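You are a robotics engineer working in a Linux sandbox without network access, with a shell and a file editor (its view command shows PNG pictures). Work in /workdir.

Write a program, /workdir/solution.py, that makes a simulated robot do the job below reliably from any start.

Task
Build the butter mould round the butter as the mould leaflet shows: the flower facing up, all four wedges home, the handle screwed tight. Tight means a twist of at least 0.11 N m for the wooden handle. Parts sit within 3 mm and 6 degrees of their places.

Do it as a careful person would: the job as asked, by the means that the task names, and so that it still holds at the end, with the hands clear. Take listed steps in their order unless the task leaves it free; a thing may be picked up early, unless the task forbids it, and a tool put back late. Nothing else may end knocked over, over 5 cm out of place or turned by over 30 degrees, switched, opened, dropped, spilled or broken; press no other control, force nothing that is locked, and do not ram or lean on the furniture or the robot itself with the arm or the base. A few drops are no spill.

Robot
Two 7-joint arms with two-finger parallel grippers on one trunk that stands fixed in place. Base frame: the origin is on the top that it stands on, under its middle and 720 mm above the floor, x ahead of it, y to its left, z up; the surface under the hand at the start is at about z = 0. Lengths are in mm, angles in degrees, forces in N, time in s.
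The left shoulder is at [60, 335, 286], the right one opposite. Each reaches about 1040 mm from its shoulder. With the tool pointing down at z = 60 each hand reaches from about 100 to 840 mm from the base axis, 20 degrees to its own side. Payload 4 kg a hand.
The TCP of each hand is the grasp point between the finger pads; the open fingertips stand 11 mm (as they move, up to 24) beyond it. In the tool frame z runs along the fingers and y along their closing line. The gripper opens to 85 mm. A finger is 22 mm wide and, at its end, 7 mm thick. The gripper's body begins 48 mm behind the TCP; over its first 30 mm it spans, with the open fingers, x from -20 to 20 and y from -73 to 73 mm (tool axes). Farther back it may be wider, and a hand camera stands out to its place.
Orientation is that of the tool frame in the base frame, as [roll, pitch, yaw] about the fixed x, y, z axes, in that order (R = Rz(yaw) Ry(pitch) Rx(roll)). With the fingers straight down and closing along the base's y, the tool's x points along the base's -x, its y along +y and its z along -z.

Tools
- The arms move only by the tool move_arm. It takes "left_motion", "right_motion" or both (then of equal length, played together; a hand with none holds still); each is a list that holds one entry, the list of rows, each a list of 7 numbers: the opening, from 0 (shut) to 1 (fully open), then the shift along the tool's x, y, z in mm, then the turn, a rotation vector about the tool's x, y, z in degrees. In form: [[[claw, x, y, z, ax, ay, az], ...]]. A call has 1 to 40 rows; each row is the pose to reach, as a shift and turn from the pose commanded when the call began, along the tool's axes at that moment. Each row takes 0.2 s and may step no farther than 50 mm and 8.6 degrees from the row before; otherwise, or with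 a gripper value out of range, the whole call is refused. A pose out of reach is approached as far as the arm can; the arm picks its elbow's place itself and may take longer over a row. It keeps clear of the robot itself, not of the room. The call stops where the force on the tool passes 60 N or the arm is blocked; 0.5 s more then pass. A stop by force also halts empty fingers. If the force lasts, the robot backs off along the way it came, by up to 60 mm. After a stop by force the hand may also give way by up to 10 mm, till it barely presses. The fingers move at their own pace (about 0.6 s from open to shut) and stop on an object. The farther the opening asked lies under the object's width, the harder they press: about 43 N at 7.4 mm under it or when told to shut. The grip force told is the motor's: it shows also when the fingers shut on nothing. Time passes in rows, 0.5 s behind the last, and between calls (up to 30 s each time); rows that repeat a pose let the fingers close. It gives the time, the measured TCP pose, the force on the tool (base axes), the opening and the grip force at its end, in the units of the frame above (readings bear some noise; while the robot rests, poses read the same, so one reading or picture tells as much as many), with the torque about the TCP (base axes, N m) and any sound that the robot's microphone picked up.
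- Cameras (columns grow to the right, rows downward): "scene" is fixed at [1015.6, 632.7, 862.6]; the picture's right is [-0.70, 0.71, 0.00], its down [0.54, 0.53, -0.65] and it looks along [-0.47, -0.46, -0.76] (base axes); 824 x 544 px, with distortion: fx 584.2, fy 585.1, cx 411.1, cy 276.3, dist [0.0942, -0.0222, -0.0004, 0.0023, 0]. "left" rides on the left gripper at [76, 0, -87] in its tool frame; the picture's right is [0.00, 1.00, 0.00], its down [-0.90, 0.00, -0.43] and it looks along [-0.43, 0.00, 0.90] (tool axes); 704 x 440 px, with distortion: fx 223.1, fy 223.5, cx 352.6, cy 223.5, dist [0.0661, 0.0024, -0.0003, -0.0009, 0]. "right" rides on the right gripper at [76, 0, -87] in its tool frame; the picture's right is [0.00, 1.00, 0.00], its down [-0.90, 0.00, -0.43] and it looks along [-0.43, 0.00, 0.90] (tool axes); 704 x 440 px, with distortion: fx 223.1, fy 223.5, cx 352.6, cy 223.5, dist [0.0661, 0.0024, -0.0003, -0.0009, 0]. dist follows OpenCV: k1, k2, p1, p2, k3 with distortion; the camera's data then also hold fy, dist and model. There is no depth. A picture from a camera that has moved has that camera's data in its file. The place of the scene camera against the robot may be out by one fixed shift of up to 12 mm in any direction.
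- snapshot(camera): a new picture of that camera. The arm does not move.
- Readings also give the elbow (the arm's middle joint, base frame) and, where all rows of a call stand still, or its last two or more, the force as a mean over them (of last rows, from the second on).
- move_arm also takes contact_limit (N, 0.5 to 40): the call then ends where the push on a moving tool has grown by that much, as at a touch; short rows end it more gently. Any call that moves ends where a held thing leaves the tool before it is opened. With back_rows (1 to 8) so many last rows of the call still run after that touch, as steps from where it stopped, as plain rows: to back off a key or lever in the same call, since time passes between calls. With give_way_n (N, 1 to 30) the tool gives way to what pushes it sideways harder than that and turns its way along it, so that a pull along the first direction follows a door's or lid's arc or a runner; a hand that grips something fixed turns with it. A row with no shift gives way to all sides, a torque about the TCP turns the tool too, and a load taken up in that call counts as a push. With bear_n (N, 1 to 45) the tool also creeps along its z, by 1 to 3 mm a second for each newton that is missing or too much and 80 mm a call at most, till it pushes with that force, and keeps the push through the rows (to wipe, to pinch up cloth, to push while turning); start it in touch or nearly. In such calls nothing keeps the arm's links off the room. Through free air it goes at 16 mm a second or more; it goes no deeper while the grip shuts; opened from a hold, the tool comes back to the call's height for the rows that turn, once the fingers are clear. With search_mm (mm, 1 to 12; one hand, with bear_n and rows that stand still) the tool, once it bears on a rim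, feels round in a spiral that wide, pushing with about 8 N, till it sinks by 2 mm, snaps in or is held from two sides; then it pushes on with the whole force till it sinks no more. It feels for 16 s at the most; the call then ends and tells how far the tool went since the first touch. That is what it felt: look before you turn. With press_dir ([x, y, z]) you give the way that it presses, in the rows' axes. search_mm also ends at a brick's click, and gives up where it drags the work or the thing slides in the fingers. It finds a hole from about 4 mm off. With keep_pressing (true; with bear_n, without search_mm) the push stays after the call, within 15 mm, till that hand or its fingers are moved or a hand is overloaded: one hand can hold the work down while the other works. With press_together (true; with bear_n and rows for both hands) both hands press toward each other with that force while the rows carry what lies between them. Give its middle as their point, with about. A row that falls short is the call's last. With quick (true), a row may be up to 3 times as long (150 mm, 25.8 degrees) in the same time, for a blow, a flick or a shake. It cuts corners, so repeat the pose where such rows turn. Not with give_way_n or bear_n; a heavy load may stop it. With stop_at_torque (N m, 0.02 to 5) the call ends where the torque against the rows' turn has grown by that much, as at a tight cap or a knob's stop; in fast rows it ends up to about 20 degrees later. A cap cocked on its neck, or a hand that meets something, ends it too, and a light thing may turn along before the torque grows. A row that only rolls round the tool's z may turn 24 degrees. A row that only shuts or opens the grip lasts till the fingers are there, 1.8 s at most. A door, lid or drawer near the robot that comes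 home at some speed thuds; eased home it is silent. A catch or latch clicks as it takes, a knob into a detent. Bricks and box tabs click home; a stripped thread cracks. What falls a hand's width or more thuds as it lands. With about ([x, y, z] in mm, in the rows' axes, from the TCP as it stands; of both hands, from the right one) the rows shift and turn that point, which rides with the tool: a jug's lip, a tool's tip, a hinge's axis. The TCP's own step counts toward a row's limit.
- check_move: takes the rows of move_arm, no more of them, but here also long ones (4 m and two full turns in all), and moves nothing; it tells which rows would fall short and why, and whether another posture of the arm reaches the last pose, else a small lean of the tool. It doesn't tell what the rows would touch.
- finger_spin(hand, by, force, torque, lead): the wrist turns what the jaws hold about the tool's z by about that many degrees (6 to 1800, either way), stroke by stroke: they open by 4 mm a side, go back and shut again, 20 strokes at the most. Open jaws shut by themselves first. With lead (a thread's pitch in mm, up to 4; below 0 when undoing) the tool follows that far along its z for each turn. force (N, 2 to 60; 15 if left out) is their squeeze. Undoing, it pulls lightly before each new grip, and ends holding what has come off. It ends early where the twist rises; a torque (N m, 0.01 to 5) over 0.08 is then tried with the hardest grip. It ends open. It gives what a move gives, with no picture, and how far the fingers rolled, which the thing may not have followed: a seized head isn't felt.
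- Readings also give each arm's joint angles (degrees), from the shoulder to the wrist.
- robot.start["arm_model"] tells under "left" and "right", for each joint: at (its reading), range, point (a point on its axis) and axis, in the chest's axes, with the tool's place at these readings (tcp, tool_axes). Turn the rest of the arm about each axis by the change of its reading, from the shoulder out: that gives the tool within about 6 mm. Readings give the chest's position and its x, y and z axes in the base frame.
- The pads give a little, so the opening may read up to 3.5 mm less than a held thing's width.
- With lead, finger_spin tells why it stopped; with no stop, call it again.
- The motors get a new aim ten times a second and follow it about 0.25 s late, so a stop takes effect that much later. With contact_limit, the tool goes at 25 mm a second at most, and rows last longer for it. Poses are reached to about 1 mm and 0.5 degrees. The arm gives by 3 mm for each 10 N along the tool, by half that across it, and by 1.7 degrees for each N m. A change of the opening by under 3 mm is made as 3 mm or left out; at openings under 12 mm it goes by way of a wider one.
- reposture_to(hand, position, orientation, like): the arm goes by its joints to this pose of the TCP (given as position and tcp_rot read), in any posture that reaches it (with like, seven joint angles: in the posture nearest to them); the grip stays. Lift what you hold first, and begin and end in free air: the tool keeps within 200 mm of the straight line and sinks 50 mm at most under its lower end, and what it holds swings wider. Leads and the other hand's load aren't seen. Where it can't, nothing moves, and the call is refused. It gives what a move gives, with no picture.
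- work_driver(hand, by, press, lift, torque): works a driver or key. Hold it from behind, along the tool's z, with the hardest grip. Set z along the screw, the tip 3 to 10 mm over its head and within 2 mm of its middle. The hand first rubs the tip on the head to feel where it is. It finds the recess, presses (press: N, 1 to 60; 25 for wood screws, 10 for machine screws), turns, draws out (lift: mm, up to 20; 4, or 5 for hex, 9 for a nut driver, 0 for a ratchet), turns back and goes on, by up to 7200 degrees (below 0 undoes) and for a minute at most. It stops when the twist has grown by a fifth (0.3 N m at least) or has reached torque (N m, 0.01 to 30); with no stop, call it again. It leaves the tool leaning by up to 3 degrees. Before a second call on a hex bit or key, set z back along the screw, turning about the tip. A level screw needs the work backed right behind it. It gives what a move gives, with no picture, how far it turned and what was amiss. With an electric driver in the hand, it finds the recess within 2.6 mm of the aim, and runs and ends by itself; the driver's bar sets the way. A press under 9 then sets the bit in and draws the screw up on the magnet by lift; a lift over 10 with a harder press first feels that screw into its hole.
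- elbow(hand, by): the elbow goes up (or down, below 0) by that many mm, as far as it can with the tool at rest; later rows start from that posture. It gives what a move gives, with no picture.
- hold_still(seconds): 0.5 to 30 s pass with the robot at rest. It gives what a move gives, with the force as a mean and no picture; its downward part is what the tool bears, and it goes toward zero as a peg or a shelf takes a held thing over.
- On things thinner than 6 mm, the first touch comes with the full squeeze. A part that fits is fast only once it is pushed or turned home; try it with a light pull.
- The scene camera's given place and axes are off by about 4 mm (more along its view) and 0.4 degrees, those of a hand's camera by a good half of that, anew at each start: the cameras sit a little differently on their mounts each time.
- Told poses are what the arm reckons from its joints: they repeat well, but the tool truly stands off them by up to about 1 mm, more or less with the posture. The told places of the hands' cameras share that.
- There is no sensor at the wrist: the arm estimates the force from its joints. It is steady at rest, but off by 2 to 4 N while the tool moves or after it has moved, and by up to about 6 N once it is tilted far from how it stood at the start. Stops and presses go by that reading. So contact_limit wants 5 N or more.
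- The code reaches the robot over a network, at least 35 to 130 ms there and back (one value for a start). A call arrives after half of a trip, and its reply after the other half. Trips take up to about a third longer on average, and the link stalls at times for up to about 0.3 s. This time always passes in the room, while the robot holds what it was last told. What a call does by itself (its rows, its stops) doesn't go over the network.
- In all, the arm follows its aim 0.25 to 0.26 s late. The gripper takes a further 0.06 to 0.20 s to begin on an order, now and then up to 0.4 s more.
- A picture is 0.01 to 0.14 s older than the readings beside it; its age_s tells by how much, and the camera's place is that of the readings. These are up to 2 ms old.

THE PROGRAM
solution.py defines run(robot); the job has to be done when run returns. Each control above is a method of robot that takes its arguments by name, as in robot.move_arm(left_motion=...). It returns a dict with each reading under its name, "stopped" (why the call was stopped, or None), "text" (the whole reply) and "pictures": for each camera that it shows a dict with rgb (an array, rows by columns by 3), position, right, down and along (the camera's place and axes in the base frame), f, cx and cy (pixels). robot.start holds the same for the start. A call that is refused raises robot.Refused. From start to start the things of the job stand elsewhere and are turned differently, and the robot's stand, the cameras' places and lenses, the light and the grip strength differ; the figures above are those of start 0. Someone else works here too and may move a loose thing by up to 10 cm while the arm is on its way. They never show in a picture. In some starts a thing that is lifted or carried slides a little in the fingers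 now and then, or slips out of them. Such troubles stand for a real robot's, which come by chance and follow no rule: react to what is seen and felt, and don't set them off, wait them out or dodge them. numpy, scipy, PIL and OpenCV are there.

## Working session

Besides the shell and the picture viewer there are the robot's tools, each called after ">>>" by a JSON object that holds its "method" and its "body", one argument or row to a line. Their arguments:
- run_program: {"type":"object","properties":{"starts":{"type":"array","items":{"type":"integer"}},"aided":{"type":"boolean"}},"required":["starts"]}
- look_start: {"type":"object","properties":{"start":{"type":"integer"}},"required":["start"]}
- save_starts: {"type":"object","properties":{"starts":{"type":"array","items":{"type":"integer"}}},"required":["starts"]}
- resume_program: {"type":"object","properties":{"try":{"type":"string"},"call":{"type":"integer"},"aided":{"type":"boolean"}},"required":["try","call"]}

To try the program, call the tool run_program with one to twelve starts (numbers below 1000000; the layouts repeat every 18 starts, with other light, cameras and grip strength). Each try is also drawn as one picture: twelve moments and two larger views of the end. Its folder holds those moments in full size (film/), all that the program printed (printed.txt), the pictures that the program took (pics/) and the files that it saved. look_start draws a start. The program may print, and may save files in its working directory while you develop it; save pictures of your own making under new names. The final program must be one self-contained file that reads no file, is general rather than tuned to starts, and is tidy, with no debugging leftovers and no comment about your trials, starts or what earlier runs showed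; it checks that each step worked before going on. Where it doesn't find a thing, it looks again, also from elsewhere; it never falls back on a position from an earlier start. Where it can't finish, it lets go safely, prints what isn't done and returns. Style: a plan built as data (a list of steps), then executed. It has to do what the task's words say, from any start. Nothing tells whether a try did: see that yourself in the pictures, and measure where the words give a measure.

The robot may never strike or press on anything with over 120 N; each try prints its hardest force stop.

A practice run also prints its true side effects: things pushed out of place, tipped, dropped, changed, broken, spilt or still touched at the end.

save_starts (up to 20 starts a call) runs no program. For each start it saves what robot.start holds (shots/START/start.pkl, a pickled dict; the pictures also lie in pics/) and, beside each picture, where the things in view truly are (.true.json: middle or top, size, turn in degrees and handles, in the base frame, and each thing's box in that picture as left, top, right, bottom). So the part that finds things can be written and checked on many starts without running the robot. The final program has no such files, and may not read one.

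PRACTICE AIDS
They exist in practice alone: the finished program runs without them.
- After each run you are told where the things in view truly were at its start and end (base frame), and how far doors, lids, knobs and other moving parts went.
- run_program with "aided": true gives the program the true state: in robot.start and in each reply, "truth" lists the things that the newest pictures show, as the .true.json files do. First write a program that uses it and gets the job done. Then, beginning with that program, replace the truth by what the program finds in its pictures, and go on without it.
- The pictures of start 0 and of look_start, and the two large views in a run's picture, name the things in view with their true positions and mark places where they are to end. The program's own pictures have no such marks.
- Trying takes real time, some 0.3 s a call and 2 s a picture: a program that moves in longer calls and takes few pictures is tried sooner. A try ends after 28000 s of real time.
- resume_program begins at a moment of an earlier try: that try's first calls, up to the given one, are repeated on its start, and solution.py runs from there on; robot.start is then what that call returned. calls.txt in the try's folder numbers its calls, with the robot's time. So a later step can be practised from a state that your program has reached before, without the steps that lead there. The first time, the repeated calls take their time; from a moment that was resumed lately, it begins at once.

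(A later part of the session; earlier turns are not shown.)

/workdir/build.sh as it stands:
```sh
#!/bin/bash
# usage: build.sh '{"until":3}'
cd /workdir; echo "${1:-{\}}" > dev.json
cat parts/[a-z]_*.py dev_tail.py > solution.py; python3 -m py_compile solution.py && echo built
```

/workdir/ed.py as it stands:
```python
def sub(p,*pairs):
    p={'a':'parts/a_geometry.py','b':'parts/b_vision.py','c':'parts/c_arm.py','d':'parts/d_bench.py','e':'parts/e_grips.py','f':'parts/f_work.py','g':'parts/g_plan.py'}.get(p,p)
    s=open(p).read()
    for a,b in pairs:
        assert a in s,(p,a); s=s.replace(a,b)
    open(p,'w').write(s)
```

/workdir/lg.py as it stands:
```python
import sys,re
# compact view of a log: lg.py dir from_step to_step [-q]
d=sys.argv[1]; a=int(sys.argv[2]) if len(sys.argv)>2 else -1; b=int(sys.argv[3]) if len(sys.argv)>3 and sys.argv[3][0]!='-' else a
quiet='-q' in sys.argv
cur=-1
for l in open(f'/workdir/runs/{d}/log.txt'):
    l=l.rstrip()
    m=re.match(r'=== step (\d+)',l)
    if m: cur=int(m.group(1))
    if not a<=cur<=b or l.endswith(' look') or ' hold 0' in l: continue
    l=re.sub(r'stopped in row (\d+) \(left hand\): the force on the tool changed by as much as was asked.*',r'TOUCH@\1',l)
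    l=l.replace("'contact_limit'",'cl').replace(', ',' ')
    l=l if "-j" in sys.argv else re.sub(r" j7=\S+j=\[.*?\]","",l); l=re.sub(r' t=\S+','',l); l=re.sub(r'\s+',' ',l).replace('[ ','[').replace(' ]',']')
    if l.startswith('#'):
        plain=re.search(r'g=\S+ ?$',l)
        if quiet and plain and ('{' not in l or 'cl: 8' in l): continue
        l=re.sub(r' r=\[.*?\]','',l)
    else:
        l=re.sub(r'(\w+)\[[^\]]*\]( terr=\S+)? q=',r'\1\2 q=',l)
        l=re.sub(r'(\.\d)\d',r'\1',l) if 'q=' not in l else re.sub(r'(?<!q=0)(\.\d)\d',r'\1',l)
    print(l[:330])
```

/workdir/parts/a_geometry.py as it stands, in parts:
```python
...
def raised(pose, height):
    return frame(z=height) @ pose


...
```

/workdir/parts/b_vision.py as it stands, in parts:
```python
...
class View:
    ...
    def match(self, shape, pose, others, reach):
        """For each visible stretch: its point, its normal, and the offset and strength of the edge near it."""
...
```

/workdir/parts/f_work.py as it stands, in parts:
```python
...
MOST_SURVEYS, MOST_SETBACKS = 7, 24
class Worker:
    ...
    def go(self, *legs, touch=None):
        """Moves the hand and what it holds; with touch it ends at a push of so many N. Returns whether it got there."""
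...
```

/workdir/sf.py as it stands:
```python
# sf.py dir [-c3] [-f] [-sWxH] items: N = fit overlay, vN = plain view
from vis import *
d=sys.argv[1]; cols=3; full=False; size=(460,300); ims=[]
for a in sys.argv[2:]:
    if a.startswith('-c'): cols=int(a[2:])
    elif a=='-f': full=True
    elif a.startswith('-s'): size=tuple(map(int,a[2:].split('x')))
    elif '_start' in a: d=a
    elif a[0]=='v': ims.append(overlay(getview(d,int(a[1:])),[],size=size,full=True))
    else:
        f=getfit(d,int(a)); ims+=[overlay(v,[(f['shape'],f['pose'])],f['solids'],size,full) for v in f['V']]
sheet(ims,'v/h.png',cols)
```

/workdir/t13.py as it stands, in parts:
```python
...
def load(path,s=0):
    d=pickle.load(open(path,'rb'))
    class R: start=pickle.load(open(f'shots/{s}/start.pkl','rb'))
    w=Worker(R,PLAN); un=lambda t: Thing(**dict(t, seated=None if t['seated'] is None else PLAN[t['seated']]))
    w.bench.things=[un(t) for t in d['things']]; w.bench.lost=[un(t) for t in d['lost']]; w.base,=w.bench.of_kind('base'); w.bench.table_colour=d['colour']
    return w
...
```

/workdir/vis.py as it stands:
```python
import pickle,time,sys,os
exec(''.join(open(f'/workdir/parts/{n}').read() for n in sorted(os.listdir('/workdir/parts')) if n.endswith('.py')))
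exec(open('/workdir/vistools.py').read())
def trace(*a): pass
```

```bash
cd /workdir; python3 lg.py 032_start13 9 9 | cut -c1-170 | grep -v "review\|elbo" | head -12;  python3 lg.py 032_start13 9 9 -q | grep -E "drag:|grip:|SETBACK|found:" | sed -E 's/terr=[0-9.]+//; s/\.[0-9]+//g' | cut -c1-170
```

```text
=== step 9 near right wedge (resume at call 260) cpu 1
 drag: wedge[476.6 304.9 5.0 -49.5 -89.9 -114.5] terr=0.5 [534.2 327.7 34.7 180. -45. -75.] [140. 0. 0.]
#261 move 14 p=[534.4 327.3 64.4] F=[-1.1 -0.4 2.5] w=0.0 g=32.4
#262 move 18 {cl: 6} p=[534.4 327.7 34.5] F=[-0.3 0.8 2.1] w=0.0 g=33.4 TOUCH@17
#263 move 5 p=[534.4 327.6 34.4] F=[-1.2 0.8 6.1] w=0.0 g=32.2
#264 move 37 {cl: 14} p=[674.1 328.0 31.9] F=[-1.5 -1.7 0.6] w=0.0 g=32.3
#265 move 5 p=[674.8 328.5 61.9] F=[0.6 -0.9 1.2] w=0.0 g=32.9
#266 move 31 p=[655.3 355.8 167.0] F=[0.7 -0.9 -1.3] w=84.8 g=0.0
#267 move 2 p=[654.1 356.7 169.3] F=[0.7 0.4 -1.5] w=84.8 g=0.1
#269 move 15 p=[604.0 357.1 170.0] F=[0.1 0.6 -1.3] w=84.8 g=0.1
#271 move 6 p=[664.5 256.5 169.8] F=[-0.3 0.0 0.1] w=84.8 g=0.1
#273 move 15 p=[604.1 246.7 170.0] F=[0.1 -1.3 0.9] w=84.8 g=0.1
 drag: wedge[476 304 5 -49 -89 -114]  [534 327 34 180. -45. -75.] [140. 0. 0.]
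 found: wedge  q=0 l=78 n=285 [502 305 4 -11 -89 -152]
 drag: wedge[502 305 4 -9 -89 -154]  [559 327 34 180. -45. -75.] [120. 0. 0.]
 found: wedge  q=0 l=75 n=261 [523 303 5 0 -89 -165]
 drag: wedge[523 303 5 0 -89 -165]  [584 316 34 180. 0. 60.] [100. 0. 0.]
 found: wedge  q=0 l=72 n=260 [592 300 5 -67 -89 -94]
 grip: wedge[592 300 5 -64 -89 -96]  1 [626 312 26 -179 1 18] 23 [451 450 14 -163 -90. 0.] [486 460 36 180. 2. 16]
 grip: wedge[451 450 14 -163 -90. 0.]  1 [505 465 37 180. 34. 16] 35 [615 534 12. 0. 0. -90.] [615 511 67 180. -56. 90.]
 grip: wedge[617 531 12. 0. -0. -89]  1 [617 531 88 180. 0. 90] 32 [450 139 45 0 -0 -179] [450 139 121 179 0 0]
```

```bash
cd /workdir && python3 - <<'E'
from ed import sub
sub('f',('self.go((raised(hand.aim, -2), 1))','self.go((raised(hand.aim, -3), 1))'),('MOST_SURVEYS, MOST_SETBACKS = 7, 16','MOST_SURVEYS, MOST_SETBACKS = 7, 24'))
E
./build.sh '{"patience":19,"draws":8,"drops":[0,1,2,3,4,5,6,7,8,9,10,11],"seed":1,"share":[0.2,1.0]}'
```

```text
built
```

>>> {"method": "run_program", "body": {
  "starts": [16,17],
  "aided": true
}}

```text
start 16: the program ran to its end; ended at 2246 s after 867 calls; force stops 0; side effects: none; picture: runs/033_start16/film.png
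truly, at the start (base frame, mm): mould end middle [470.0, -62.0, 46.0], turned 177.0 degrees; mould side middle [590.0, -68.0, 43.0], turned 87.0 degrees; mould end middle [410.0, -59.0, 46.0], turned 177.0 degrees; mould side middle [530.0, -65.0, 43.0], turned 87.0 degrees; locking wedge middle [612.0, 403.0, 47.0], turned 90.0 degrees; locking wedge middle [611.0, 449.0, 47.0], turned 90.0 degrees; locking wedge middle [611.0, 495.0, 47.0], turned 90.0 degrees; locking wedge middle [611.0, 541.0, 47.0], turned 90.0 degrees; flower plate middle [683.0, 289.0, 8.0], turned -68.0 degrees; cold butter block middle [514.0, 471.0, 29.0], turned -180.0 degrees; mould lid middle [514.0, 556.0, 32.0], turned -180.0 degrees; wooden handle middle [614.0, 633.0, 17.0], turned 21.0 degrees; mould wall board middle [505.0, -64.0, 5.0], turned 87.0 degrees; mould leaflet middle [254.0, 214.0, 133.0], turned 90.0 degrees; butter board middle [506.0, 471.0, 21.0], turned 90.0 degrees; mould base middle [500.0, 200.0, 15.0], turned 90.0 degrees
truly, at the end (base frame, mm): mould end middle [501.0, 260.0, 60.0], turned -90.0 degrees; mould side middle [464.0, 200.0, 63.0], turned -90.0 degrees; mould end middle [501.0, 141.0, 60.0], turned -90.0 degrees; mould side middle [538.0, 200.0, 63.0], turned 90.0 degrees; locking wedge middle [560.0, 323.0, 5.0], turned 76.0 degrees; locking wedge middle [551.0, 261.0, 80.0], turned 90.0 degrees; locking wedge middle [552.0, 141.0, 80.0], turned 92.0 degrees; locking wedge middle [451.0, 261.0, 80.0], turned 90.0 degrees; cold butter block middle [500.0, 201.0, 65.0], turned 90.0 degrees; mould lid middle [514.0, 556.0, 32.0], turned -180.0 degrees; wooden handle middle [614.0, 633.0, 17.0], turned 21.0 degrees; butter board middle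 [506.0, 471.0, 21.0], turned 90.0 degrees; mould base middle [500.0, 200.0, 15.0], turned 90.0 degrees; bottled pears jar middle [686.0, 925.0, -37.0], turned -18.0 degrees; bottled pears jar middle [569.0, 926.0, -37.0], turned 20.0 degrees; bottled plums jar middle [564.0, 920.0, 283.0], turned -12.0 degrees
Setback: the end has slipped.
Setback: the end has slipped.
Setback: the plate has slipped.
Setback: the butter has slipped.
Setback: the side has slipped.
Setback: the side has slipped.
Setback: the side has slipped.
Setback: the side has slipped.
Setback: the side has slipped.
Setback: the fingers did not get to the side.
Setback: the wedge has slipped.
Setback: the wedge cannot be gripped where it lies.
Setback: the wedge is not where it was.
Setback: the wedge is not where it was.
Setback: the wedge has slipped.
Setback: the wedge has slipped.
Setback: the wedge is not where it was.
Setback: the wedge has slipped.
Setback: the wedge cannot be gripped where it lies.
Setback: the wedge is not where it was.
cpu 1423 calls 867

start 17: the program ran to its end; ended at 1523 s after 566 calls; force stops 0; side effects: none; picture: runs/033_start17/film.png
truly, at the start (base frame, mm): mould end middle [490.0, -68.0, 46.0], turned 173.0 degrees; mould side middle [609.0, -83.0, 43.0], turned 83.0 degrees; mould end middle [430.0, -61.0, 46.0], turned 173.0 degrees; mould side middle [549.0, -76.0, 43.0], turned 83.0 degrees; locking wedge middle [620.0, 381.0, 47.0], turned 91.0 degrees; locking wedge middle [619.0, 427.0, 47.0], turned 91.0 degrees; locking wedge middle [618.0, 473.0, 47.0], turned 91.0 degrees; locking wedge middle [617.0, 519.0, 47.0], turned 91.0 degrees; flower plate middle [523.0, 363.0, 18.0], turned -179.0 degrees; cold butter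 block middle [521.0, 448.0, 29.0], turned -179.0 degrees; mould lid middle [520.0, 533.0, 32.0], turned -179.0 degrees; wooden handle middle [404.0, 385.0, 27.0], turned 59.0 degrees; butter board middle [513.0, 448.0, 21.0], turned 91.0 degrees; mould wall board middle [524.0, -73.0, 5.0], turned 83.0 degrees; mould base middle [500.0, 200.0, 15.0], turned 90.0 degrees; mould leaflet middle [250.0, 224.0, 133.0], turned 89.0 degrees
truly, at the end (base frame, mm): mould end middle [500.0, 140.0, 60.0], turned -90.0 degrees; mould side middle [609.0, -83.0, 43.0], turned 83.0 degrees; mould end middle [500.0, 260.0, 60.0], turned 90.0 degrees; mould side middle [544.0, -145.0, 43.0], turned 84.0 degrees; locking wedge middle [615.0, 703.0, 47.0], turned 155.0 degrees; locking wedge middle [571.0, 725.0, 47.0], turned 155.0 degrees; locking wedge middle [532.0, 743.0, 47.0], turned 155.0 degrees; locking wedge middle [490.0, 762.0, 47.0], turned 155.0 degrees; flower plate middle [614.0, 586.0, 18.0], turned -162.0 degrees; cold butter block middle [511.0, 645.0, 29.0], turned -116.0 degrees; mould lid middle [434.0, 682.0, 32.0], turned -116.0 degrees; wooden handle middle [513.0, 511.0, 27.0], turned 176.0 degrees; mould wall board middle [524.0, -73.0, 5.0], turned 83.0 degrees
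Setback: the end has slipped.
Setback: the end has slipped.
Setback: the plate has slipped.
Setback: the fingers did not get to the end.
Setback: the left end does not sit in the fingers as it should.
Setback: the end cannot be gripped where it lies.
Setback: the left end does not sit in the fingers as it should.
Setback: the fingers missed the end.
Setback: the left end has not been found.
Setback: the left end has not been found.
Setback: the plate is not where it was.
Setback: the plate is not where it was.
Setback: the plate is not where it was.
Setback: the plate is not where it was.
Setback: the flower plate has not been found.
Setback: the flower plate has not been found.
Setback: the flower plate has not been found.
Setback: the flower plate has not been found.
Setback: the flower plate has not been found.
Setback: the flower plate has not been found.
cpu 2246 calls 566
```

```bash
cd /workdir; cat > ev.py <<'E'
# ev.py run dirs: events after the first survey, compactly
import sys,re
for d in sys.argv[1:]:
    print('#####',d); on=False; last=''
    for l in open(f'/workdir/runs/{d}/log.txt'):
        l=l.strip()
        if l.startswith('=== step'):
            m=re.match(r'=== step (\d+) (.*?) \(resume at call (\d+)\)',l)
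            if m[1]!=last: print(f'\n[{m[1]} {m[2]} @{m[3]}]',end=' ')
            else: print(f'@{m[3]}',end=' ')
            last=m[1]
        elif l.startswith('SETBACK'):
            on=True; m=re.match(r'SETBACK (.*?) \(resume at call (\d+)\)',l); print(f'!{m[1].replace("the ","")}@{m[2]}',end=' ')
        elif l.startswith('found:') and on:
            m=re.match(r'found: (\w+)\[(.*?)\]( terr=(\S+))? q=(\S+)',l); print(f'<{m[1]} {" ".join(str(round(float(x))) for x in m[2].split())} e{m[4]} q{m[5][1:]}>',end=' ')
        elif l.startswith('hunted') and '[]' not in l: print('LOST',l.split('lost:')[1],end=' ')
        elif l.startswith('drag:'): print('DRAG',end=' ')
        elif l.startswith('grip:'):
            m=re.match(r'grip: \w+\[.*?\]( terr=\S+)? (\S+)',l); print('g'+('' if m[2]=='1.40' else m[2]),end=' ')
        elif 'Traceback' in l: print('CRASH')
    print()
E
python3 ev.py 033_start16 033_start17
```

```text
##### 033_start16

[0 left end @1] g !end has slipped@37 <end 478 31 10 0 0 -65 e0.9 q.67> @49 g 
[1 right end @67] g !end has slipped@78 <end 411 -60 10 0 0 87 e0.5 q.64> @91 g 
[2 flower plate @109] g !plate has slipped@120 <plate 683 289 0 0 0 -66 e0.5 q.75> @132 g 
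[3 butter @150] g !butter has slipped@173 <butter 504 350 10 0 0 -26 e0.6 q.81> @185 g 
[4 far side @221] g !side has slipped@232 <side 516 -48 18 90 0 -98 e0.9 q.74> @245 g !side has slipped@255 <side 459 5 18 90 0 68 e0.4 q.66> @267 g !side has slipped@277 <side 531 -25 18 90 0 -107 e1.0 q.70> @291 g g g !side has slipped@331 <side 465 15 11 0 0 14 e0.7 q.71> @343 g 
[5 near side @372] g !side has slipped@383 <side 405 200 8 65 0 -89 e1.4 q.77> @396 DRAG <side 405 201 8 71 0 -89 e1.0 q.73> DRAG <side 406 201 7 76 0 -89 e0.6 q.74> DRAG <side 343 202 8 90 0 90 e0.2 q.65> DRAG <side 344 249 8 90 0 91 e0.8 q.74> DRAG <side 344 150 8 90 0 90 e0.3 q.71> DRAG <side 345 249 8 90 0 90 e1.0 q.75> g-1.50 !fingers did not get to side@483 <side 345 249 8 90 0 90 e0.9 q.75> @496 g-1.50 g g g 
[6 far left wedge @568] g !wedge has slipped@579 <wedge 628 421 12 95 2 -180 e42.2 q.55> @591 g 
[7 far right wedge @609] !wedge cannot be gripped where it lies@610 <wedge 628 448 9 90 0 180 e43.5 q.55> @622 g-1.50 !wedge is not where it was@627 <wedge 629 445 10 90 0 179 e44.0 q.48> @639 g0.30 !wedge is not where it was@644 <wedge 628 471 13 3 -90 -93 e40.0 q.54> @656 g !wedge has slipped@667 <wedge 568 408 17 -127 -86 -145 e1.5 q.79> @679 g g !wedge has slipped@705 <wedge 531 448 16 116 -86 -147 e1.1 q.70> @718 g g g 
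[8 near left wedge @765] g-1.50 !wedge is not where it was@770 <wedge 629 581 15 97 3 0 e40.2 q.49> @782 g !wedge has slipped@793 <wedge 345 165 6 -97 -85 -31 e0.8 q.75> @805 g g g 
[9 near right wedge @849] !wedge cannot be gripped where it lies@850 <wedge 628 509 12 19 -90 -109 e231.3 q.58> @862 g0.30 !wedge is not where it was@867 
##### 033_start17

[0 left end @1] g !end has slipped@36 <end 440 -17 10 0 0 -84 e1.3 q.81> @49 g 
[1 right end @67] g !end has slipped@78 <end 499 125 31 0 0 -6 e1.1 q.82> @90 g 
[2 flower plate @108] g !plate has slipped@119 <plate 427 106 149 -48 -52 53 e221.4 q.64> <end 497 256 38 90 0 178 e0.7 q.56> 
[0 left end @132] g !fingers did not get to end@140 LOST  ['end'] @153 <end 553 -54 8 0 0 83 e202.0 q.48> g-1.50 !left end does not sit in fingers as it should@181 LOST  ['end'] @200 <end 500 137 79 179 0 0 e16.6 q.50> !end cannot be gripped where it lies@218 LOST  ['end'] @231 <end 548 -86 9 0 0 82 e231.9 q.48> g-1.50 !left end does not sit in fingers as it should@260 LOST  ['end'] @279 LOST  ['end'] <end 678 489 176 165 26 83 e189.7 q.51> g g !fingers missed end@324 LOST  ['end'] <wedge 653 638 0 30 -68 81 e113.9 q.52> <wedge 687 574 61 118 -10 -163 e117.3 q.52> <wedge 735 578 0 79 0 0 e203.1 q.41> <wedge 735 373 2 83 0 -180 e321.7 q.42> LOST  ['end'] @336 LOST  ['end'] !left end has not been found@355 <lid 434 681 10 0 0 65 e0.8 q.75> LOST  ['end'] @367 !left end has not been found@368 <rack 508 638 0 0 0 65 e1.2 q.53> <butter 511 644 10 0 0 64 e0.7 q.75> <end 547 389 8 85 0 101 e3.0 q.58> @381 g g g 
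[2 flower plate @425] g !plate is not where it was@430 <plate 424 236 147 46 -56 -52 e422.5 q.53> @443 g !plate is not where it was@448 <plate 371 107 126 85 7 -92 e551.7 q.55> @460 g !plate is not where it was@465 <plate 262 -8 129 -85 -64 -6 e692.3 q.52> @478 g !plate is not where it was@483 LOST  ['plate'] @496 !flower plate has not been found@497 @510 !flower plate has not been found@511 @524 !flower plate has not been found@525 @538 !flower plate has not been found@539 @552 !flower plate has not been found@553 @565 !flower plate has not been found@566 
```

```bash
cd /workdir; ls runs/033_start17/hunts runs/033_start16/hunts | tr '\n' ' '; python3 - <<'E'
import pickle
for r,n in (('033_start17',130),('033_start16',590)):
    import glob
    f=sorted(glob.glob(f'runs/{r}/hunts/*.pkl'),key=lambda f:abs(int(f.split('/')[-1][:-4])-n))[0]
    d=pickle.load(open(f,'rb')); print(f,d['views'],[[round(x) for x in a] for a in d['area']],[t['kind'] for t in d['lost']])
E
cat parts/b_vision.py
```

```text
runs/033_start16/hunts: 131.pkl 184.pkl 244.pkl 266.pkl 290.pkl 342.pkl 395.pkl 410.pkl 423.pkl 436.pkl 449.pkl 463.pkl 476.pkl 48.pkl 495.pkl 590.pkl 621.pkl 638.pkl 655.pkl 678.pkl 717.pkl 781.pkl 804.pkl 861.pkl 90.pkl  runs/033_start17/hunts: 131.pkl 152.pkl 170.pkl 199.pkl 217.pkl 230.pkl 248.pkl 278.pkl 296.pkl 312.pkl 335.pkl 354.pkl 366.pkl 380.pkl 442.pkl 459.pkl 477.pkl 48.pkl 495.pkl 89.pkl runs/033_start17/hunts/131.pkl [125, 127, 129, 131] [[361, 641], [66, 346]] ['end']
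runs/033_start16/hunts/590.pkl [584, 586, 588, 590] [[442, 722], [201, 481]] ['wedge']


# ---------------------------------------------------------------- pictures

def edge_field(image, blur):
    """Each pixel's edge direction as cos and sin of its double angle, faint edges counting less."""
    smooth = cv2.GaussianBlur(np.log(image + 25), (0, 0), 0.7)
    gx, gy = (cv2.Sobel(smooth, -1, i, 1 - i, scale=1 / 8) for i in (1, 0))
    xx, yy, xy = (cv2.GaussianBlur((a * b).sum(2), (0, 0), blur) for a, b in ((gx, gx), (gy, gy), (gx, gy)))
    return np.dstack([xx - yy, 2 * xy]) / (xx + yy + 0.04 ** 2)[..., None]


def hues(rgb):
    """Redness, yellowness and brightness, the first two made fairly proof against shade."""
    red, green, blue = np.moveaxis(np.log(rgb + 1), -1, 0)
    return np.stack([red - green + 0.15 * green, green - blue + 0.15 * green, green], -1)


def told_camera(picture):
    pose = frame(*picture["position"])
    axes = np.array([picture[name] for name in ("right", "down", "along")]).T
    pose[:3, :3] = Rotation.from_matrix(axes).as_matrix()
    return pose


class View:
    """A picture of the hand camera, with the places of camera and tool."""

    def __init__(self, picture, tool, camera, gripper):
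        self.picture, self.tool, self.camera, self.gripper = picture, tool, camera, gripper
        self.image = cv2.GaussianBlur(picture["rgb"].astype(np.float32), (0, 0), 0.6)
        self.field = edge_field(self.image, 1.3)
        self.free = self.free_of_gripper()

    def free_of_gripper(self):
        rows, columns = self.image.shape[:2]
        p = self.picture
        grid = np.dstack(np.meshgrid(np.arange(1.5, columns, 4), np.arange(1.5, rows, 4)))
        lens = np.array([[p["f"], 0, p["cx"]], [0, p["fy"], p["cy"]], [0, 0, 1]])
        flat = cv2.undistortPoints(grid.reshape(-1, 1, 2), lens, np.array(p["dist"], float)).reshape(-1, 2)
        eye = inv(self.tool) @ self.camera
        ways = np.c_[flat, np.ones(len(flat))] @ eye[:3, :3].T * 200
        free = np.isinf(self.gripper.entry(eye[:3, 3] + ways * 0.1, ways, 2.5)).reshape(grid.shape[:2])
        return cv2.resize(free.astype(np.float32), (columns, rows))

    def pixels(self, points):
        """Where points show; those far outside the picture get a place outside it."""
        p = self.picture
        local = (points - self.camera[:3, 3]) @ self.camera[:3, :3]
        x, y = np.moveaxis(local[..., :2] / np.maximum(local[..., 2:], 1e-3), -1, 0).clip(-2.5, 2.5)
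        k1, k2, p1, p2, k3 = p["dist"]
        r = np.minimum(x * x + y * y, 4)
        scale = 1 + r * (k1 + r * (k2 + r * k3))
        return np.stack([p["f"] * (x * scale + 2 * p1 * x * y + p2 * (r + 2 * x * x)) + p["cx"],
                         p["fy"] * (y * scale + 2 * p2 * x * y + p1 * (r + 2 * y * y)) + p["cy"]], -1)

    def read(self, layer, pixels, mode=cv2.INTER_LINEAR):
        grid = pixels.reshape(len(pixels), -1, 2).astype(np.float32)
        return cv2.remap(layer, grid, None, mode).reshape(pixels.shape[:-1] + layer.shape[2:])

    def visible(self, shape, pose, others):
        """The stretches of a shape's edges that this picture can show."""
        eye = self.camera[:3, 3]
        chosen = shape.outline(carry(inv(pose), eye))
        points = carry(pose, shape.points[chosen])
        pixels = self.pixels(points)
        inside = ((pixels > 8) & (pixels < np.array(self.image.shape[1::-1]) - 8)).all(1)
        chosen, points = chosen[inside], points[inside]
        for other, place, margin in [(self.gripper, self.tool, 0.6), *((*o, -0.3) for o in others)]:
            local = carry(inv(place), points)
            clear = np.isinf(other.entry(local, (carry(inv(place), eye) - local) * 0.85, margin))
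            chosen, points = chosen[clear], points[clear]
        return chosen

    def strips(self, shape, pose, chosen):
        """The middles, lengthwise vectors and normals of these stretches in the picture."""
        middle, half = shape.points[chosen], shape.spans[chosen] * 0.4
        start, end = (self.pixels(carry(pose, middle + s * half)) for s in (-1, 1))
        return (start + end) / 2, end - start, unit((end - start)[:, ::-1] * [-1, 1])

    def match(self, shape, pose, others, reach):
        """For each visible stretch: its point, its normal, and the offset and strength of the edge near it."""
        chosen = self.visible(shape, pose, others)
        middle, along, normal = self.strips(shape, pose, chosen)
        apart = middle[:, None] - middle
        across, beside = abs((apart * normal).sum(2)), abs((apart * unit(along)).sum(2))
        twins = (abs(normal @ normal.T) > 0.95) & (across > 0.4) & (across < 2) & (beside < norm(along, axis=1) * 0.7)
        keep = (norm(along, axis=1) > 1) & ~twins.any(0)
        if not keep.any():
            return np.zeros((0, 3)), np.zeros((0, 2)), np.zeros(0), np.zeros(0)
        chosen, middle, along, normal = chosen[keep], middle[keep], along[keep], normal[keep]
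        offsets = np.arange(-reach - 1, reach + 1.01, 0.25)
        grid = (middle[:, None, None] + along[:, None, None] * np.linspace(-0.5, 0.5, 5)[:, None, None]
                + normal[:, None, None] * offsets[:, None])
        profile = self.read(self.image, grid, cv2.INTER_CUBIC).mean(1)
        slope, offsets = norm(profile[:, 4:] - profile[:, :-4], axis=2), offsets[2:-2]
        peaks = (slope[:, 1:-1] >= slope[:, 2:]) & (slope[:, 1:-1] > slope[:, :-2])
        merit = peaks * np.sqrt(slope[:, 1:-1]) * np.exp(-0.5 * (offsets[1:-1] / reach) ** 2)
        rows, best = np.arange(len(chosen)), merit.argmax(1) + 1
        before, peak, after = (slope[rows, best + k] for k in (-1, 0, 1))
        offset = offsets[best] + (0.125 * (before - after) / np.minimum(before - 2 * peak + after, -1e-6)).clip(-0.25, 0.25)
        contrast = peak / (profile[rows, best + 2].mean(1) + 25)
        strength = np.clip((contrast - 0.02) / 0.08, 0, 1) * peaks.any(1)
        return shape.points[chosen], normal, offset, strength

    def leverage(self, points, normals, pose):
        """How far the points move along their normals in the picture as a pose shifts and turns."""
        rate = np.stack([((self.pixels(points + 0.05 * axis) - self.pixels(points - 0.05 * axis)) * normals).sum(1)
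                         for axis in pose[:3, :3].T], 1) / 0.1
        return np.c_[rate, np.radians(np.cross(carry(inv(pose), points), rate))]


# ---------------------------------------------------------------- fitting a shape to pictures

@dataclass
class Fit:
    """A pose, and the share of the shape's edges that were met: in all views, and in the last one."""
    pose: np.ndarray
    quality: float
    latest: float
    count: int


def robust_step(leverage, offset, strength, reach, gone, spread):
    """The change that best explains the offsets, given what has changed already and what may."""
    change = np.zeros(len(spread))
    for _ in range(4):
        weight = strength / (1 + ((offset - leverage @ change) / max(0.4, reach / 4)) ** 2) / 0.6 ** 2
        change = np.linalg.solve(leverage.T @ (leverage * weight[:, None]) + np.diag(spread ** -2.0),
                                 leverage.T @ (weight * offset) - gone / spread ** 2)
    return change


def upright_pivot(shape, pose):
    """Upright axes through the shape's middle."""
    lying = abs(pose[2, 0]) < 0.7
    return frame(*carry(pose, shape.middle), yaw=bearing(pose[:, 0] if lying else pose[:, 2]))


def sweep(shape, pose, pivot, limits, views, others):
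    """The merit and pivot that lay the shape's edges best on the pictures', within limits of shift and turn."""
    steps = [1.5] * 3 + [min(3.0, np.degrees(2 / shape.radius))] * 3
    axes = [np.linspace(-limit, limit, 2 * min(int(np.ceil(limit / step)), 10) + 1) for limit, step in zip(limits, steps)]
    changes = np.array(list(itertools.product(*axes)))
    pivots = pivot @ from_change(changes)
    poses, merit, count = pivots @ inv(pivot) @ pose, np.zeros(len(changes)), 10
    for view in views:
        chosen = view.visible(shape, pose, others)
        chosen = chosen[::len(chosen) // 90 + 1]
        if len(chosen):
            x, y = view.strips(shape, pose, chosen)[2].T
            points = shape.points[chosen] @ poses[:, :3, :3].transpose(0, 2, 1) + poses[:, None, :3, 3]
            found = view.read(view.field, view.pixels(points))
            merit += found[..., 0] @ (x * x - y * y) + found[..., 1] @ (2 * x * y)
            count += len(chosen)
    merit = merit / count - 0.02 * ((changes / np.maximum(limits, 1e-6)) ** 2).sum(1)
    return merit.max(), pivots[merit.argmax()]


def fit(shape, pose, spread, views, others=(), pivot=None, scan=None):
    """Refines a pose.

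    spread is how far it may be off, along and about the pivot's axes (upright, through the
    shape's middle, if none is given); scan holds the limits of a coarse search made first.
    """
    start = upright_pivot(shape, pose) if pivot is None else pivot
    place, spread = inv(start) @ pose, np.array(spread, float)
    pivot = start if scan is None else sweep(shape, pose, start, scan, views, others)[1]
    for reach in (3.5, 2.5, 1.8, 1.5, 1.5):
        found = []
        for view in views:
            points, normals, offset, strength = view.match(shape, pivot @ place, others, reach)
            found.append((view.leverage(carry(pivot @ place, points), normals, pivot), offset, strength))
        leverage, offset, strength = map(np.concatenate, zip(*found))
        change = robust_step(leverage, offset, strength, reach, change_between(start, pivot), spread)
        pivot = pivot @ from_change(change)
    hits = strength * np.exp(-0.5 * ((offset - leverage @ change) / 0.7) ** 2)
    latest = hits[len(hits) - len(found[-1][1]):]
    return Fit(pivot @ place, hits.sum() / (len(hits) + 5), latest.sum() / (len(latest) + 5), len(hits))


def unless_beaten(likely, other, lead):
    """The fit that was likelier beforehand, unless the other is better by this much."""
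    return other if other.quality > likely.quality + lead else likely


def calibrate(pose, views):
    """Fits the base and the camera's seat on the hand together; returns the fit and the seat's error."""
    shape, start = SHAPES["base"], pose
    spread, error = np.array([9, 9, 0.001, 0.02, 0.02, 3, 2.5, 2.5, 4, 0.3, 0.3, 0.3]), np.eye(4)
    for reach in (7, 5, 3, 2, 1.5, 1.5, 1.5):
        found = []
        for view in views:
            view.camera = told_camera(view.picture) @ error
            points, normals, offset, strength = view.match(shape, pose, (), reach)
            points = carry(pose, points)
            found.append((np.c_[view.leverage(points, normals, pose), -view.leverage(points, normals, view.camera)],
                          offset, strength))
        leverage, offset, strength = map(np.concatenate, zip(*found))
        gone = np.r_[change_between(start, pose), change_between(np.eye(4), error)]
        change = robust_step(leverage, offset, strength, reach, gone, spread)
        pose, error = pose @ from_change(change[:6]), error @ from_change(change[6:])
    return fit(shape, pose, spread[:6], views), error


# ---------------------------------------------------------------- searching the table

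def resting(shape, roll=0.0, pitch=0.0, yaw=0.0, lean=np.eye(4)):
    """The shape turned this way, with its middle over the origin and its lowest point at z = 0."""
    pose = lean @ frame(roll=roll, pitch=pitch, yaw=yaw) @ frame(*-shape.middle)
    return raised(pose, -carry(pose, shape.corners)[:, 2].min())


def top_points(shape, pose):
    """Points of a shape's upper surface, and points just outside it as seen from above."""
    corners = carry(pose, shape.corners)
    low, high = corners.min(0), corners.max(0)
    step = max(2.0, np.sqrt(np.prod((high - low)[:2]) / 60))
    grid = np.dstack(np.meshgrid(*(np.arange(a - 3 * step, b + 3 * step, step) for a, b in zip(low[:2], high[:2]))))
    starts = np.c_[grid.reshape(-1, 2), np.full(grid.size // 2, high[2] + 1)]
    depth = high[2] - low[2] + 2
    local, ways = carry(inv(pose), starts), np.tile(-pose[2, :3] * depth, (len(starts), 1))
    share = shape.entry(local, ways)
    inner = np.isfinite(shape.entry(local, ways, -1.5))
    outer = np.isinf(shape.entry(local, ways, 3)) & np.isfinite(shape.entry(local, ways, 3 + step))
    top = starts[inner] - UP * depth * share[inner, None]
    return top, np.c_[starts[outer, :2], np.full(outer.sum(), top[:, 2].mean())]


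def likeness(colours, colour):
    return np.exp(-0.5 * (((colours - colour[0]) / colour[1]) ** 2).sum(-1)).astype(np.float32)


class Map:
    """Pictures laid onto level planes over a stretch of the table, to search them for one shape."""

    def __init__(self, shape, views, area, table_colour):
        self.shape, self.views, self.table_colour = shape, views, table_colour
        self.cell = 1.5 if shape.radius < 45 else 2.0 if shape.radius < 120 else 3.0
        self.border = int((1.4 * shape.radius + 12) / self.cell)
        self.xs, self.ys = (np.arange(low, high, self.cell) for low, high in area)
        wide = [np.arange(-self.border, len(a) + self.border) * self.cell + a[0] for a in (self.xs, self.ys)]
        self.grid, self.levels = np.dstack(np.meshgrid(*wide)), {}

    def level(self, z):
        """Edge directions (two layers) and likeness to the shape's colour on the plane at height z."""
        z = 5 * round(z / 5)
        if z not in self.levels:
            points = np.dstack([self.grid, np.full(self.grid.shape[:2], z)])
            total, weights = 0, 0.15
            for view in self.views:
                pixels, ways = view.pixels(points), view.camera[:3, 3] - points
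                weight = cv2.erode(view.read(view.free, pixels), np.ones((5, 5)))
                weight *= (unit(ways)[..., 2].clip(0) ** 5).astype(np.float32)
                flat = view.read(view.image, pixels)
                colour = likeness(hues(flat) - self.table_colour, self.shape.colour)
                total = total + np.dstack([edge_field(flat, 0.9), colour]) * weight[..., None]
                weights = weights + weight
            layers = total / weights[..., None]
            layers[..., :2] -= cv2.GaussianBlur(layers[..., :2], (0, 0), 5)
            self.levels[z] = cv2.split(layers)
        return self.levels[z]

    def candidates(self, pose, yaws, count):
        """The likeliest (merit, pose) of the shape resting as in pose, at any place and these yaws."""
        shape = self.shape
        chosen = shape.outline(carry(inv(pose), UP * 5000))
        spans = unit(shape.spans[chosen] @ pose[:3, :3].T)
        level = np.flatnonzero(abs(spans[:, 2]) < 0.65)
        level = level[np.linspace(0, len(level) - 1, min(len(level), 70)).astype(int)]
        edges, headings = carry(pose, shape.points[chosen[level]]), bearing(spans[level].T)
        inner, outer = top_points(shape, pose)
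        best, best_yaw = np.full((len(self.ys), len(self.xs)), -9, np.float32), np.zeros((len(self.ys), len(self.xs)))
        for yaw in yaws:
            merit, double = np.zeros_like(best), np.radians(2 * (headings + yaw))
            for points, layer, weights in ((edges, 0, -np.cos(double)), (edges, 1, -np.sin(double)),
                                           (inner, 2, np.full(len(inner), 0.35)), (outer, 2, np.full(len(outer), -0.25))):
                cells = np.round(carry(frame(yaw=yaw), points)[:, :2] / self.cell).astype(int) + self.border
                for (i, j), z, weight in zip(cells, points[:, 2], weights / len(points)):
                    part = self.level(z)[layer][j:j + len(self.ys), i:i + len(self.xs)]
                    cv2.scaleAdd(part, weight, merit, merit)
            best_yaw[merit > best] = yaw
            best = np.maximum(best, merit)
        rows, columns = np.nonzero(best == cv2.dilate(best, np.ones((7, 7))))
        return [(best[j, i], frame(self.xs[i], self.ys[j], yaw=best_yaw[j, i]) @ pose)
                for j, i in sorted(zip(rows, columns), key=lambda cell: -best[cell])[:count]]


def colour_match(shape, pose, views, table_colour):
    """How much the top of a shape at this pose has the colour that it should have."""
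    points, total, count = top_points(shape, pose)[0], 0, 1e-3
    for view in views:
        pixels = view.pixels(points)
        weight = view.read(view.free, pixels) * unit(view.camera[:3, 3] - points)[:, 2].clip(0) ** 4
        total += weight @ likeness(hues(view.read(view.image, pixels)) - table_colour, shape.colour)
        count += weight.sum()
    return total / count
```

```bash
cd /workdir && python3 sf.py 033_start17 -c2 -s600x380 v125 v131 033_start16 v586 v590 2>&1 | tail -1; python3 lg.py 033_start17 2 2 | sed -n 1,32p | cut -c1-150 | grep -v elbo | tail -22; cat vistools.py
```

```text
#118 move 1 p=[500.9 205.6 145.6] F=[1.4 0.1 1.6] w=0.0 g=28.6
#119 move 1 p=[500.9 205.6 145.6] F=[1.3 0.1 1.7] w=0.0 g=29.1
 SETBACK the plate has slipped (resume at call 119) cpu 70
#120 move 2 p=[500.9 205.6 145.6] F=[1.5 0.2 1.7] w=0.0 g=28.8
#121 move 1 p=[500.9 205.6 145.6] F=[1.5 0.0 1.9] w=7.9 g=0.1
#122 move 5 p=[500.6 205.6 185.9] F=[-0.4 -1.8 1.3] w=7.9 g=0.0
#123 move 24 p=[506.5 280.9 170.6] F=[1.4 -0.1 0.2] w=84.7 g=0.1
#124 move 3 p=[507.1 285.5 169.7] F=[0.7 0.2 2.3] w=84.7 g=0.0
#126 move 15 p=[456.8 285.7 170.4] F=[0.9 -0.3 1.2] w=84.7 g=0.0
#128 move 6 p=[517.6 185.3 170.1] F=[0.3 -1.8 2.3] w=84.7 g=0.0
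#130 move 15 p=[457.1 175.4 170.5] F=[2.1 -1.1 3.2] w=84.7 g=0.1
 found: plate terr=221.4 q=0.64 l=0 n=353 [426.8 106.4 148.9 -47.7 -51.8 53.1]
 hunted#131 79s lost: []
 review: base terr=0.7 q=0.58 l=44 n=871 [499.9 199.2 0. -0.0 -0.0 -0.0]
 review: end terr=39.4 q=0.14 l=20 n=549 [501.0 259.2 24.2 -0.0 0.0 -1.1]
 review: end terr=1.1 q=0.86 l=83 n=587 [500.2 139.0 24.4 -0.0 -0.1 -0.2]
 review: plate terr=221.4 q=0.64 l=0 n=355 [426.9 106.7 149.2 -48.2 -51.4 53.8]
 found: end terr=0.7 q=0.56 l=50 n=499 [497.3 255.9 38.0 89.9 -0.0 178.0]
 hunted#131 62s lost: []
#132 move 1 p=[457.2 175.4 170.4] F=[2.0 -1.0 3.0] w=84.7 g=0.0
=== step 2 flower plate (resume at call 425) cpu 1989
 grip: plate[426.8 106.9 148.4 -48.5 -51.4 54.0] terr=533.9 1.4 [423.7 133.2 198.5 150.3 -19.5 23.3] 73.6 [625. 390. 0. 0. 0. 95.5] [620.0 441.1 23.9 
import pickle,time,sys
np.set_printoptions(precision=2,suppress=True,linewidth=200)
NAME={'end':'mould end','side':'mould side','wedge':'locking wedge','plate':'flower plate','butter':'cold butter block','lid':'mould lid','handle':'wooden handle','rack':'butter board','board':'mould wall board','base':'mould base','leaflet':'mould leaflet'}
def loadview(f,err=np.eye(4),h='left'):
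    d=pickle.load(open(f,'rb')); r=d['read']
    return View(d['pic'],frame(*r[h+'_position'],*r[h+'_tcp_rot']),told_camera(d['pic'])@err,gripper_shape(r[h+'_gripper_width']))
def desc(T): return np.r_[T[:3,3],Rotation.from_matrix(T[:3,:3]).as_euler('xyz',degrees=True)]
def terr(kind,pose,truth):
    c=carry(pose,SHAPES[kind].middle)
    return min([norm(c-np.array(t['centre'])) for t in truth if t['name']==NAME[kind]]+[999])
def overlay(view,items,others=(),size=(460,330),full=False):
    L=[]
    for shape,pose in items:
        pts,n,off,st=view.match(shape,pose,[o for o in others if o[1] is not pose],2)
        L+=list(zip(view.pixels(carry(pose,pts)),n,off,st))
    u=np.array([l[0] for l in L]) if L and not full else np.array([[0,0],[703,439]])
    lo=np.maximum(u.min(0)-20,0).astype(int); hi=(u.max(0)+20).astype(int)
    c=view.picture['rgb'][lo[1]:hi[1],lo[0]:hi[0],::-1]; sc=min(size[0]/c.shape[1],size[1]/c.shape[0],5)
    c=cv2.resize(c,None,fx=sc,fy=sc,interpolation=cv2.INTER_CUBIC)
    for a,n,off,st in L:
        A=(a-lo+.5)*sc-.5; t=np.array([n[1],-n[0]])*2
        cv2.line(c,tuple(((A-t)*16).astype(int)),tuple(((A+t)*16).astype(int)),(255,128,0) if st<.3 else (0,255,0) if abs(off)<.7 else (255,0,255),1,cv2.LINE_AA,4)
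    return cv2.copyMakeBorder(c,0,max(0,size[1]+2-c.shape[0]),0,max(0,size[0]+2-c.shape[1]),0)[:size[1]+2,:size[0]+2]
def sheet(ims,out,cols=3):
    ims=list(ims)
    while len(ims)%cols: ims.append(ims[0]*0)
    cv2.imwrite(out,np.vstack([np.hstack(ims[j:j+cols]) for j in range(0,len(ims),cols)]))
def getview(d,tag,camera=None):
    v=pickle.load(open(f'/workdir/runs/{d}/views/{tag:03d}.pkl','rb'))
    v['pic']['rgb']=cv2.imdecode(v['pic']['rgb'],1)[...,::-1].copy()
    V=View(v['pic'],v['tool'],v['camera'] if camera is None else camera,gripper_shape(v['width'])); V.truth=v['truth']; V.width=v['width']; V.tag=tag
    return V
def getfit(d,k):
    f=pickle.load(open(f'/workdir/runs/{d}/fits/{k:03d}.pkl','rb'))
    f['V']=[getview(d,t,c) for t,c in zip(f['views'],f['cameras'])]
    f['solids']=[(SHAPES[k],p) for k,p in f['others']]; f['shape']=SHAPES[f['kind']]
    return f
```

View /workdir/v/h.png

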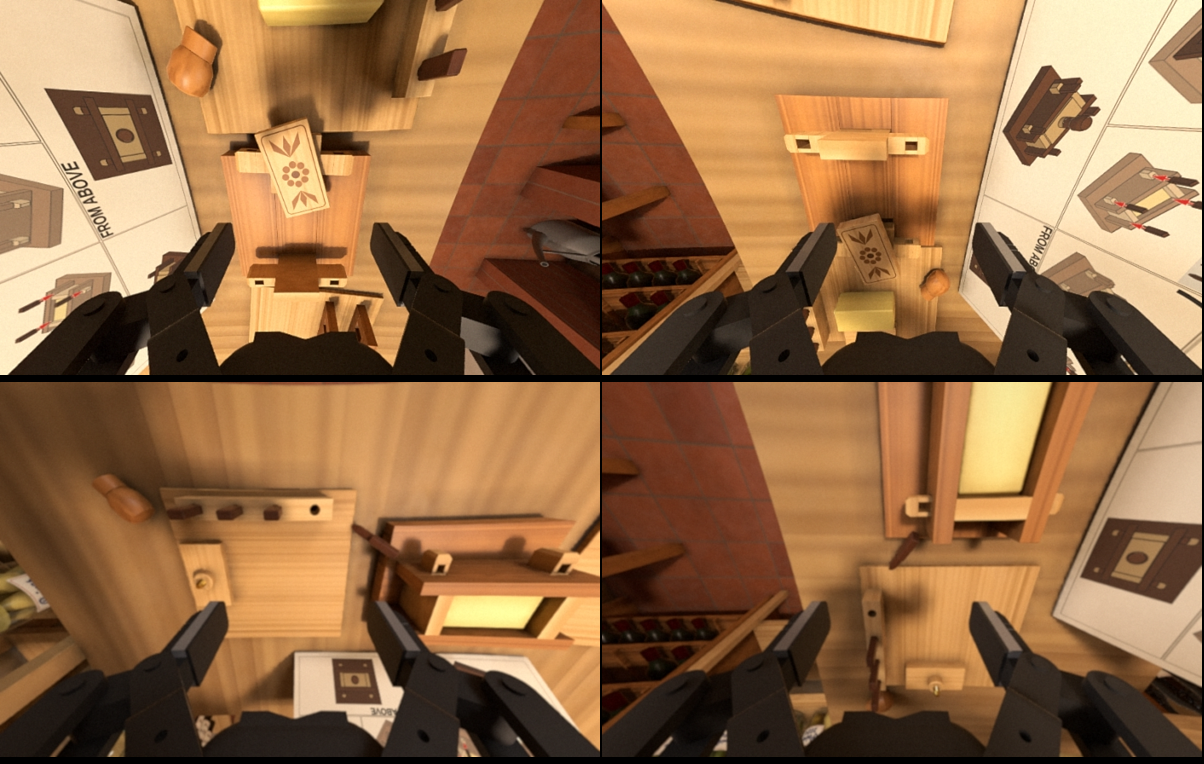

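```bash
cd /workdir && python3 - <<'E'
import glob,re,collections,numpy as np
T=collections.defaultdict(list); F=[]
for f in sorted(glob.glob('runs/0[123]*/log.txt')):
    if int(f[5:8])<18: continue
    for l in open(f):
        m=re.match(r'\s+inspect: (\w+)\[.*?\] terr=(\S+) q=(\S+) l=(\S+) n=(\d+)',l)
        if m:
            if float(m[2])<8: T[m[1]].append((float(m[3]),int(m[4])))
            else: F.append((f[5:8]+f[14:16],m[1],m[2],m[3],m[4]))
for k,v in T.items():
    v=np.array(v); print(k,len(v),np.percentile(v[:,0],[0,5,25,50]).round(2),np.percentile(v[:,1],[0,5,25,50]).round())
print(F)
E
awk '/^#29[6-9] |^#30[0-9] |^#31[0-9] |^#32[0-4] |grip:/' runs/033_start17/log.txt | sed -n '/^#296/,/^#324/p' | grep -v look | sed -E 's/ j7=.*\]//; s/t=[0-9.]+ //; s/\.[0-9]+//g; s/ +/ /g' | cut -c1-170
```

```text
end 45 [0.56 0.69 0.76 0.79] [59. 66. 73. 76.]
plate 20 [0.78 0.8  0.82 0.83] [77. 80. 82. 83.]
butter 24 [0.56 0.58 0.66 0.69] [45. 46. 52. 56.]
side 43 [0.6  0.64 0.68 0.76] [47. 57. 70. 76.]
wedge 90 [0.4  0.56 0.66 0.72] [50. 59. 69. 74.]
lid 18 [0.74 0.74 0.76 0.76] [70. 72. 74. 76.]
handle 44 [0.62 0.65 0.69 0.73] [62. 66. 69. 72.]
[('02111', 'butter', '57.3', '0.15', '13'), ('03113', 'handle', '11.7', '0.79', '80'), ('03316', 'wedge', '43.9', '0.46', '43'), ('03316', 'wedge', '43.9', '0.47', '45'), ('03316', 'wedge', '51.9', '0.44', '48'), ('03316', 'wedge', '231.1', '0.36', '42'), ('03317', 'end', '202.0', '0.55', '62'), ('03317', 'end', '231.9', '0.42', '53'), ('03317', 'end', '189.7', '0.31', '65'), ('03317', 'end', '197.7', '0.32', '66'), ('03317', 'plate', '533.9', '0.18', '16'), ('03317', 'plate', '422.5', '0.14', '15'), ('03317', 'plate', '551.8', '0.22', '22'), ('03317', 'plate', '692.4', '0.32', '8')]
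#297 move 15 p=[480 580 229] r=[-179 0 89] F=[-0 0 0] w=85 g=0 
#299 move 8 p=[500 380 229] r=[179 0 89] F=[-0 0 0] w=85 g=0 
#301 move 8 p=[510 170 229] r=[180 0 89] F=[0 -0 0] w=85 g=0 
#303 move 8 p=[509 -30 220] r=[180 0 89] F=[1 0 1] w=85 g=0 
#305 move 15 p=[509 -60 200] r=[-180 0 0] F=[0 -0 0] w=85 g=0 
#307 move 9 p=[560 201 220] r=[-180 0 0] F=[1 0 1] w=85 g=0 
#309 move 10 p=[580 480 220] r=[-180 0 0] F=[0 0 1] w=85 g=0 
#311 move 8 p=[400 560 229] r=[-179 0 0] F=[0 -0 2] w=85 g=0 
 grip: end[678 489 176 164 26 82] terr=189 1 [682 474 158 165 14 86] 36 [520. 670. 71. 180. 0. 36] [515 667 48 180. -12. 36] 
#313 move 14 p=[721 417 251] r=[-180 0 90] F=[0 -0 1] w=36 g=0 
#315 move 5 p=[666 492 226] r=[165 14 85] F=[1 -1 1] w=36 g=0 
 grip: end[688 491 177 162 27 81] terr=197 1 [693 475 160 163 16 85] 36 [520. 670. 71. 180. 0. 36] [515 667 48 180. -12. 36] 
#317 move 5 p=[731 419 251] r=[179 -0 89] F=[0 -0 0] w=36 g=0 
#319 move 6 p=[674 496 227] r=[163 16 85] F=[0 -0 1] w=36 g=0 
#321 move 2 p=[679 496 227] r=[165 17 85] F=[0 -0 1] w=36 g=0 
#322 move 17 {'contact_limit': 8} p=[696 473 161] r=[165 17 85] F=[-0 -0 0] w=36 g=0 
#323 move 1 p=[696 474 162] r=[165 17 85] F=[-0 -1 0] w=0 g=32 
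#324 move 1 p=[696 474 162] r=[165 17 85] F=[-0 -1 0] w=0 g=32 
```

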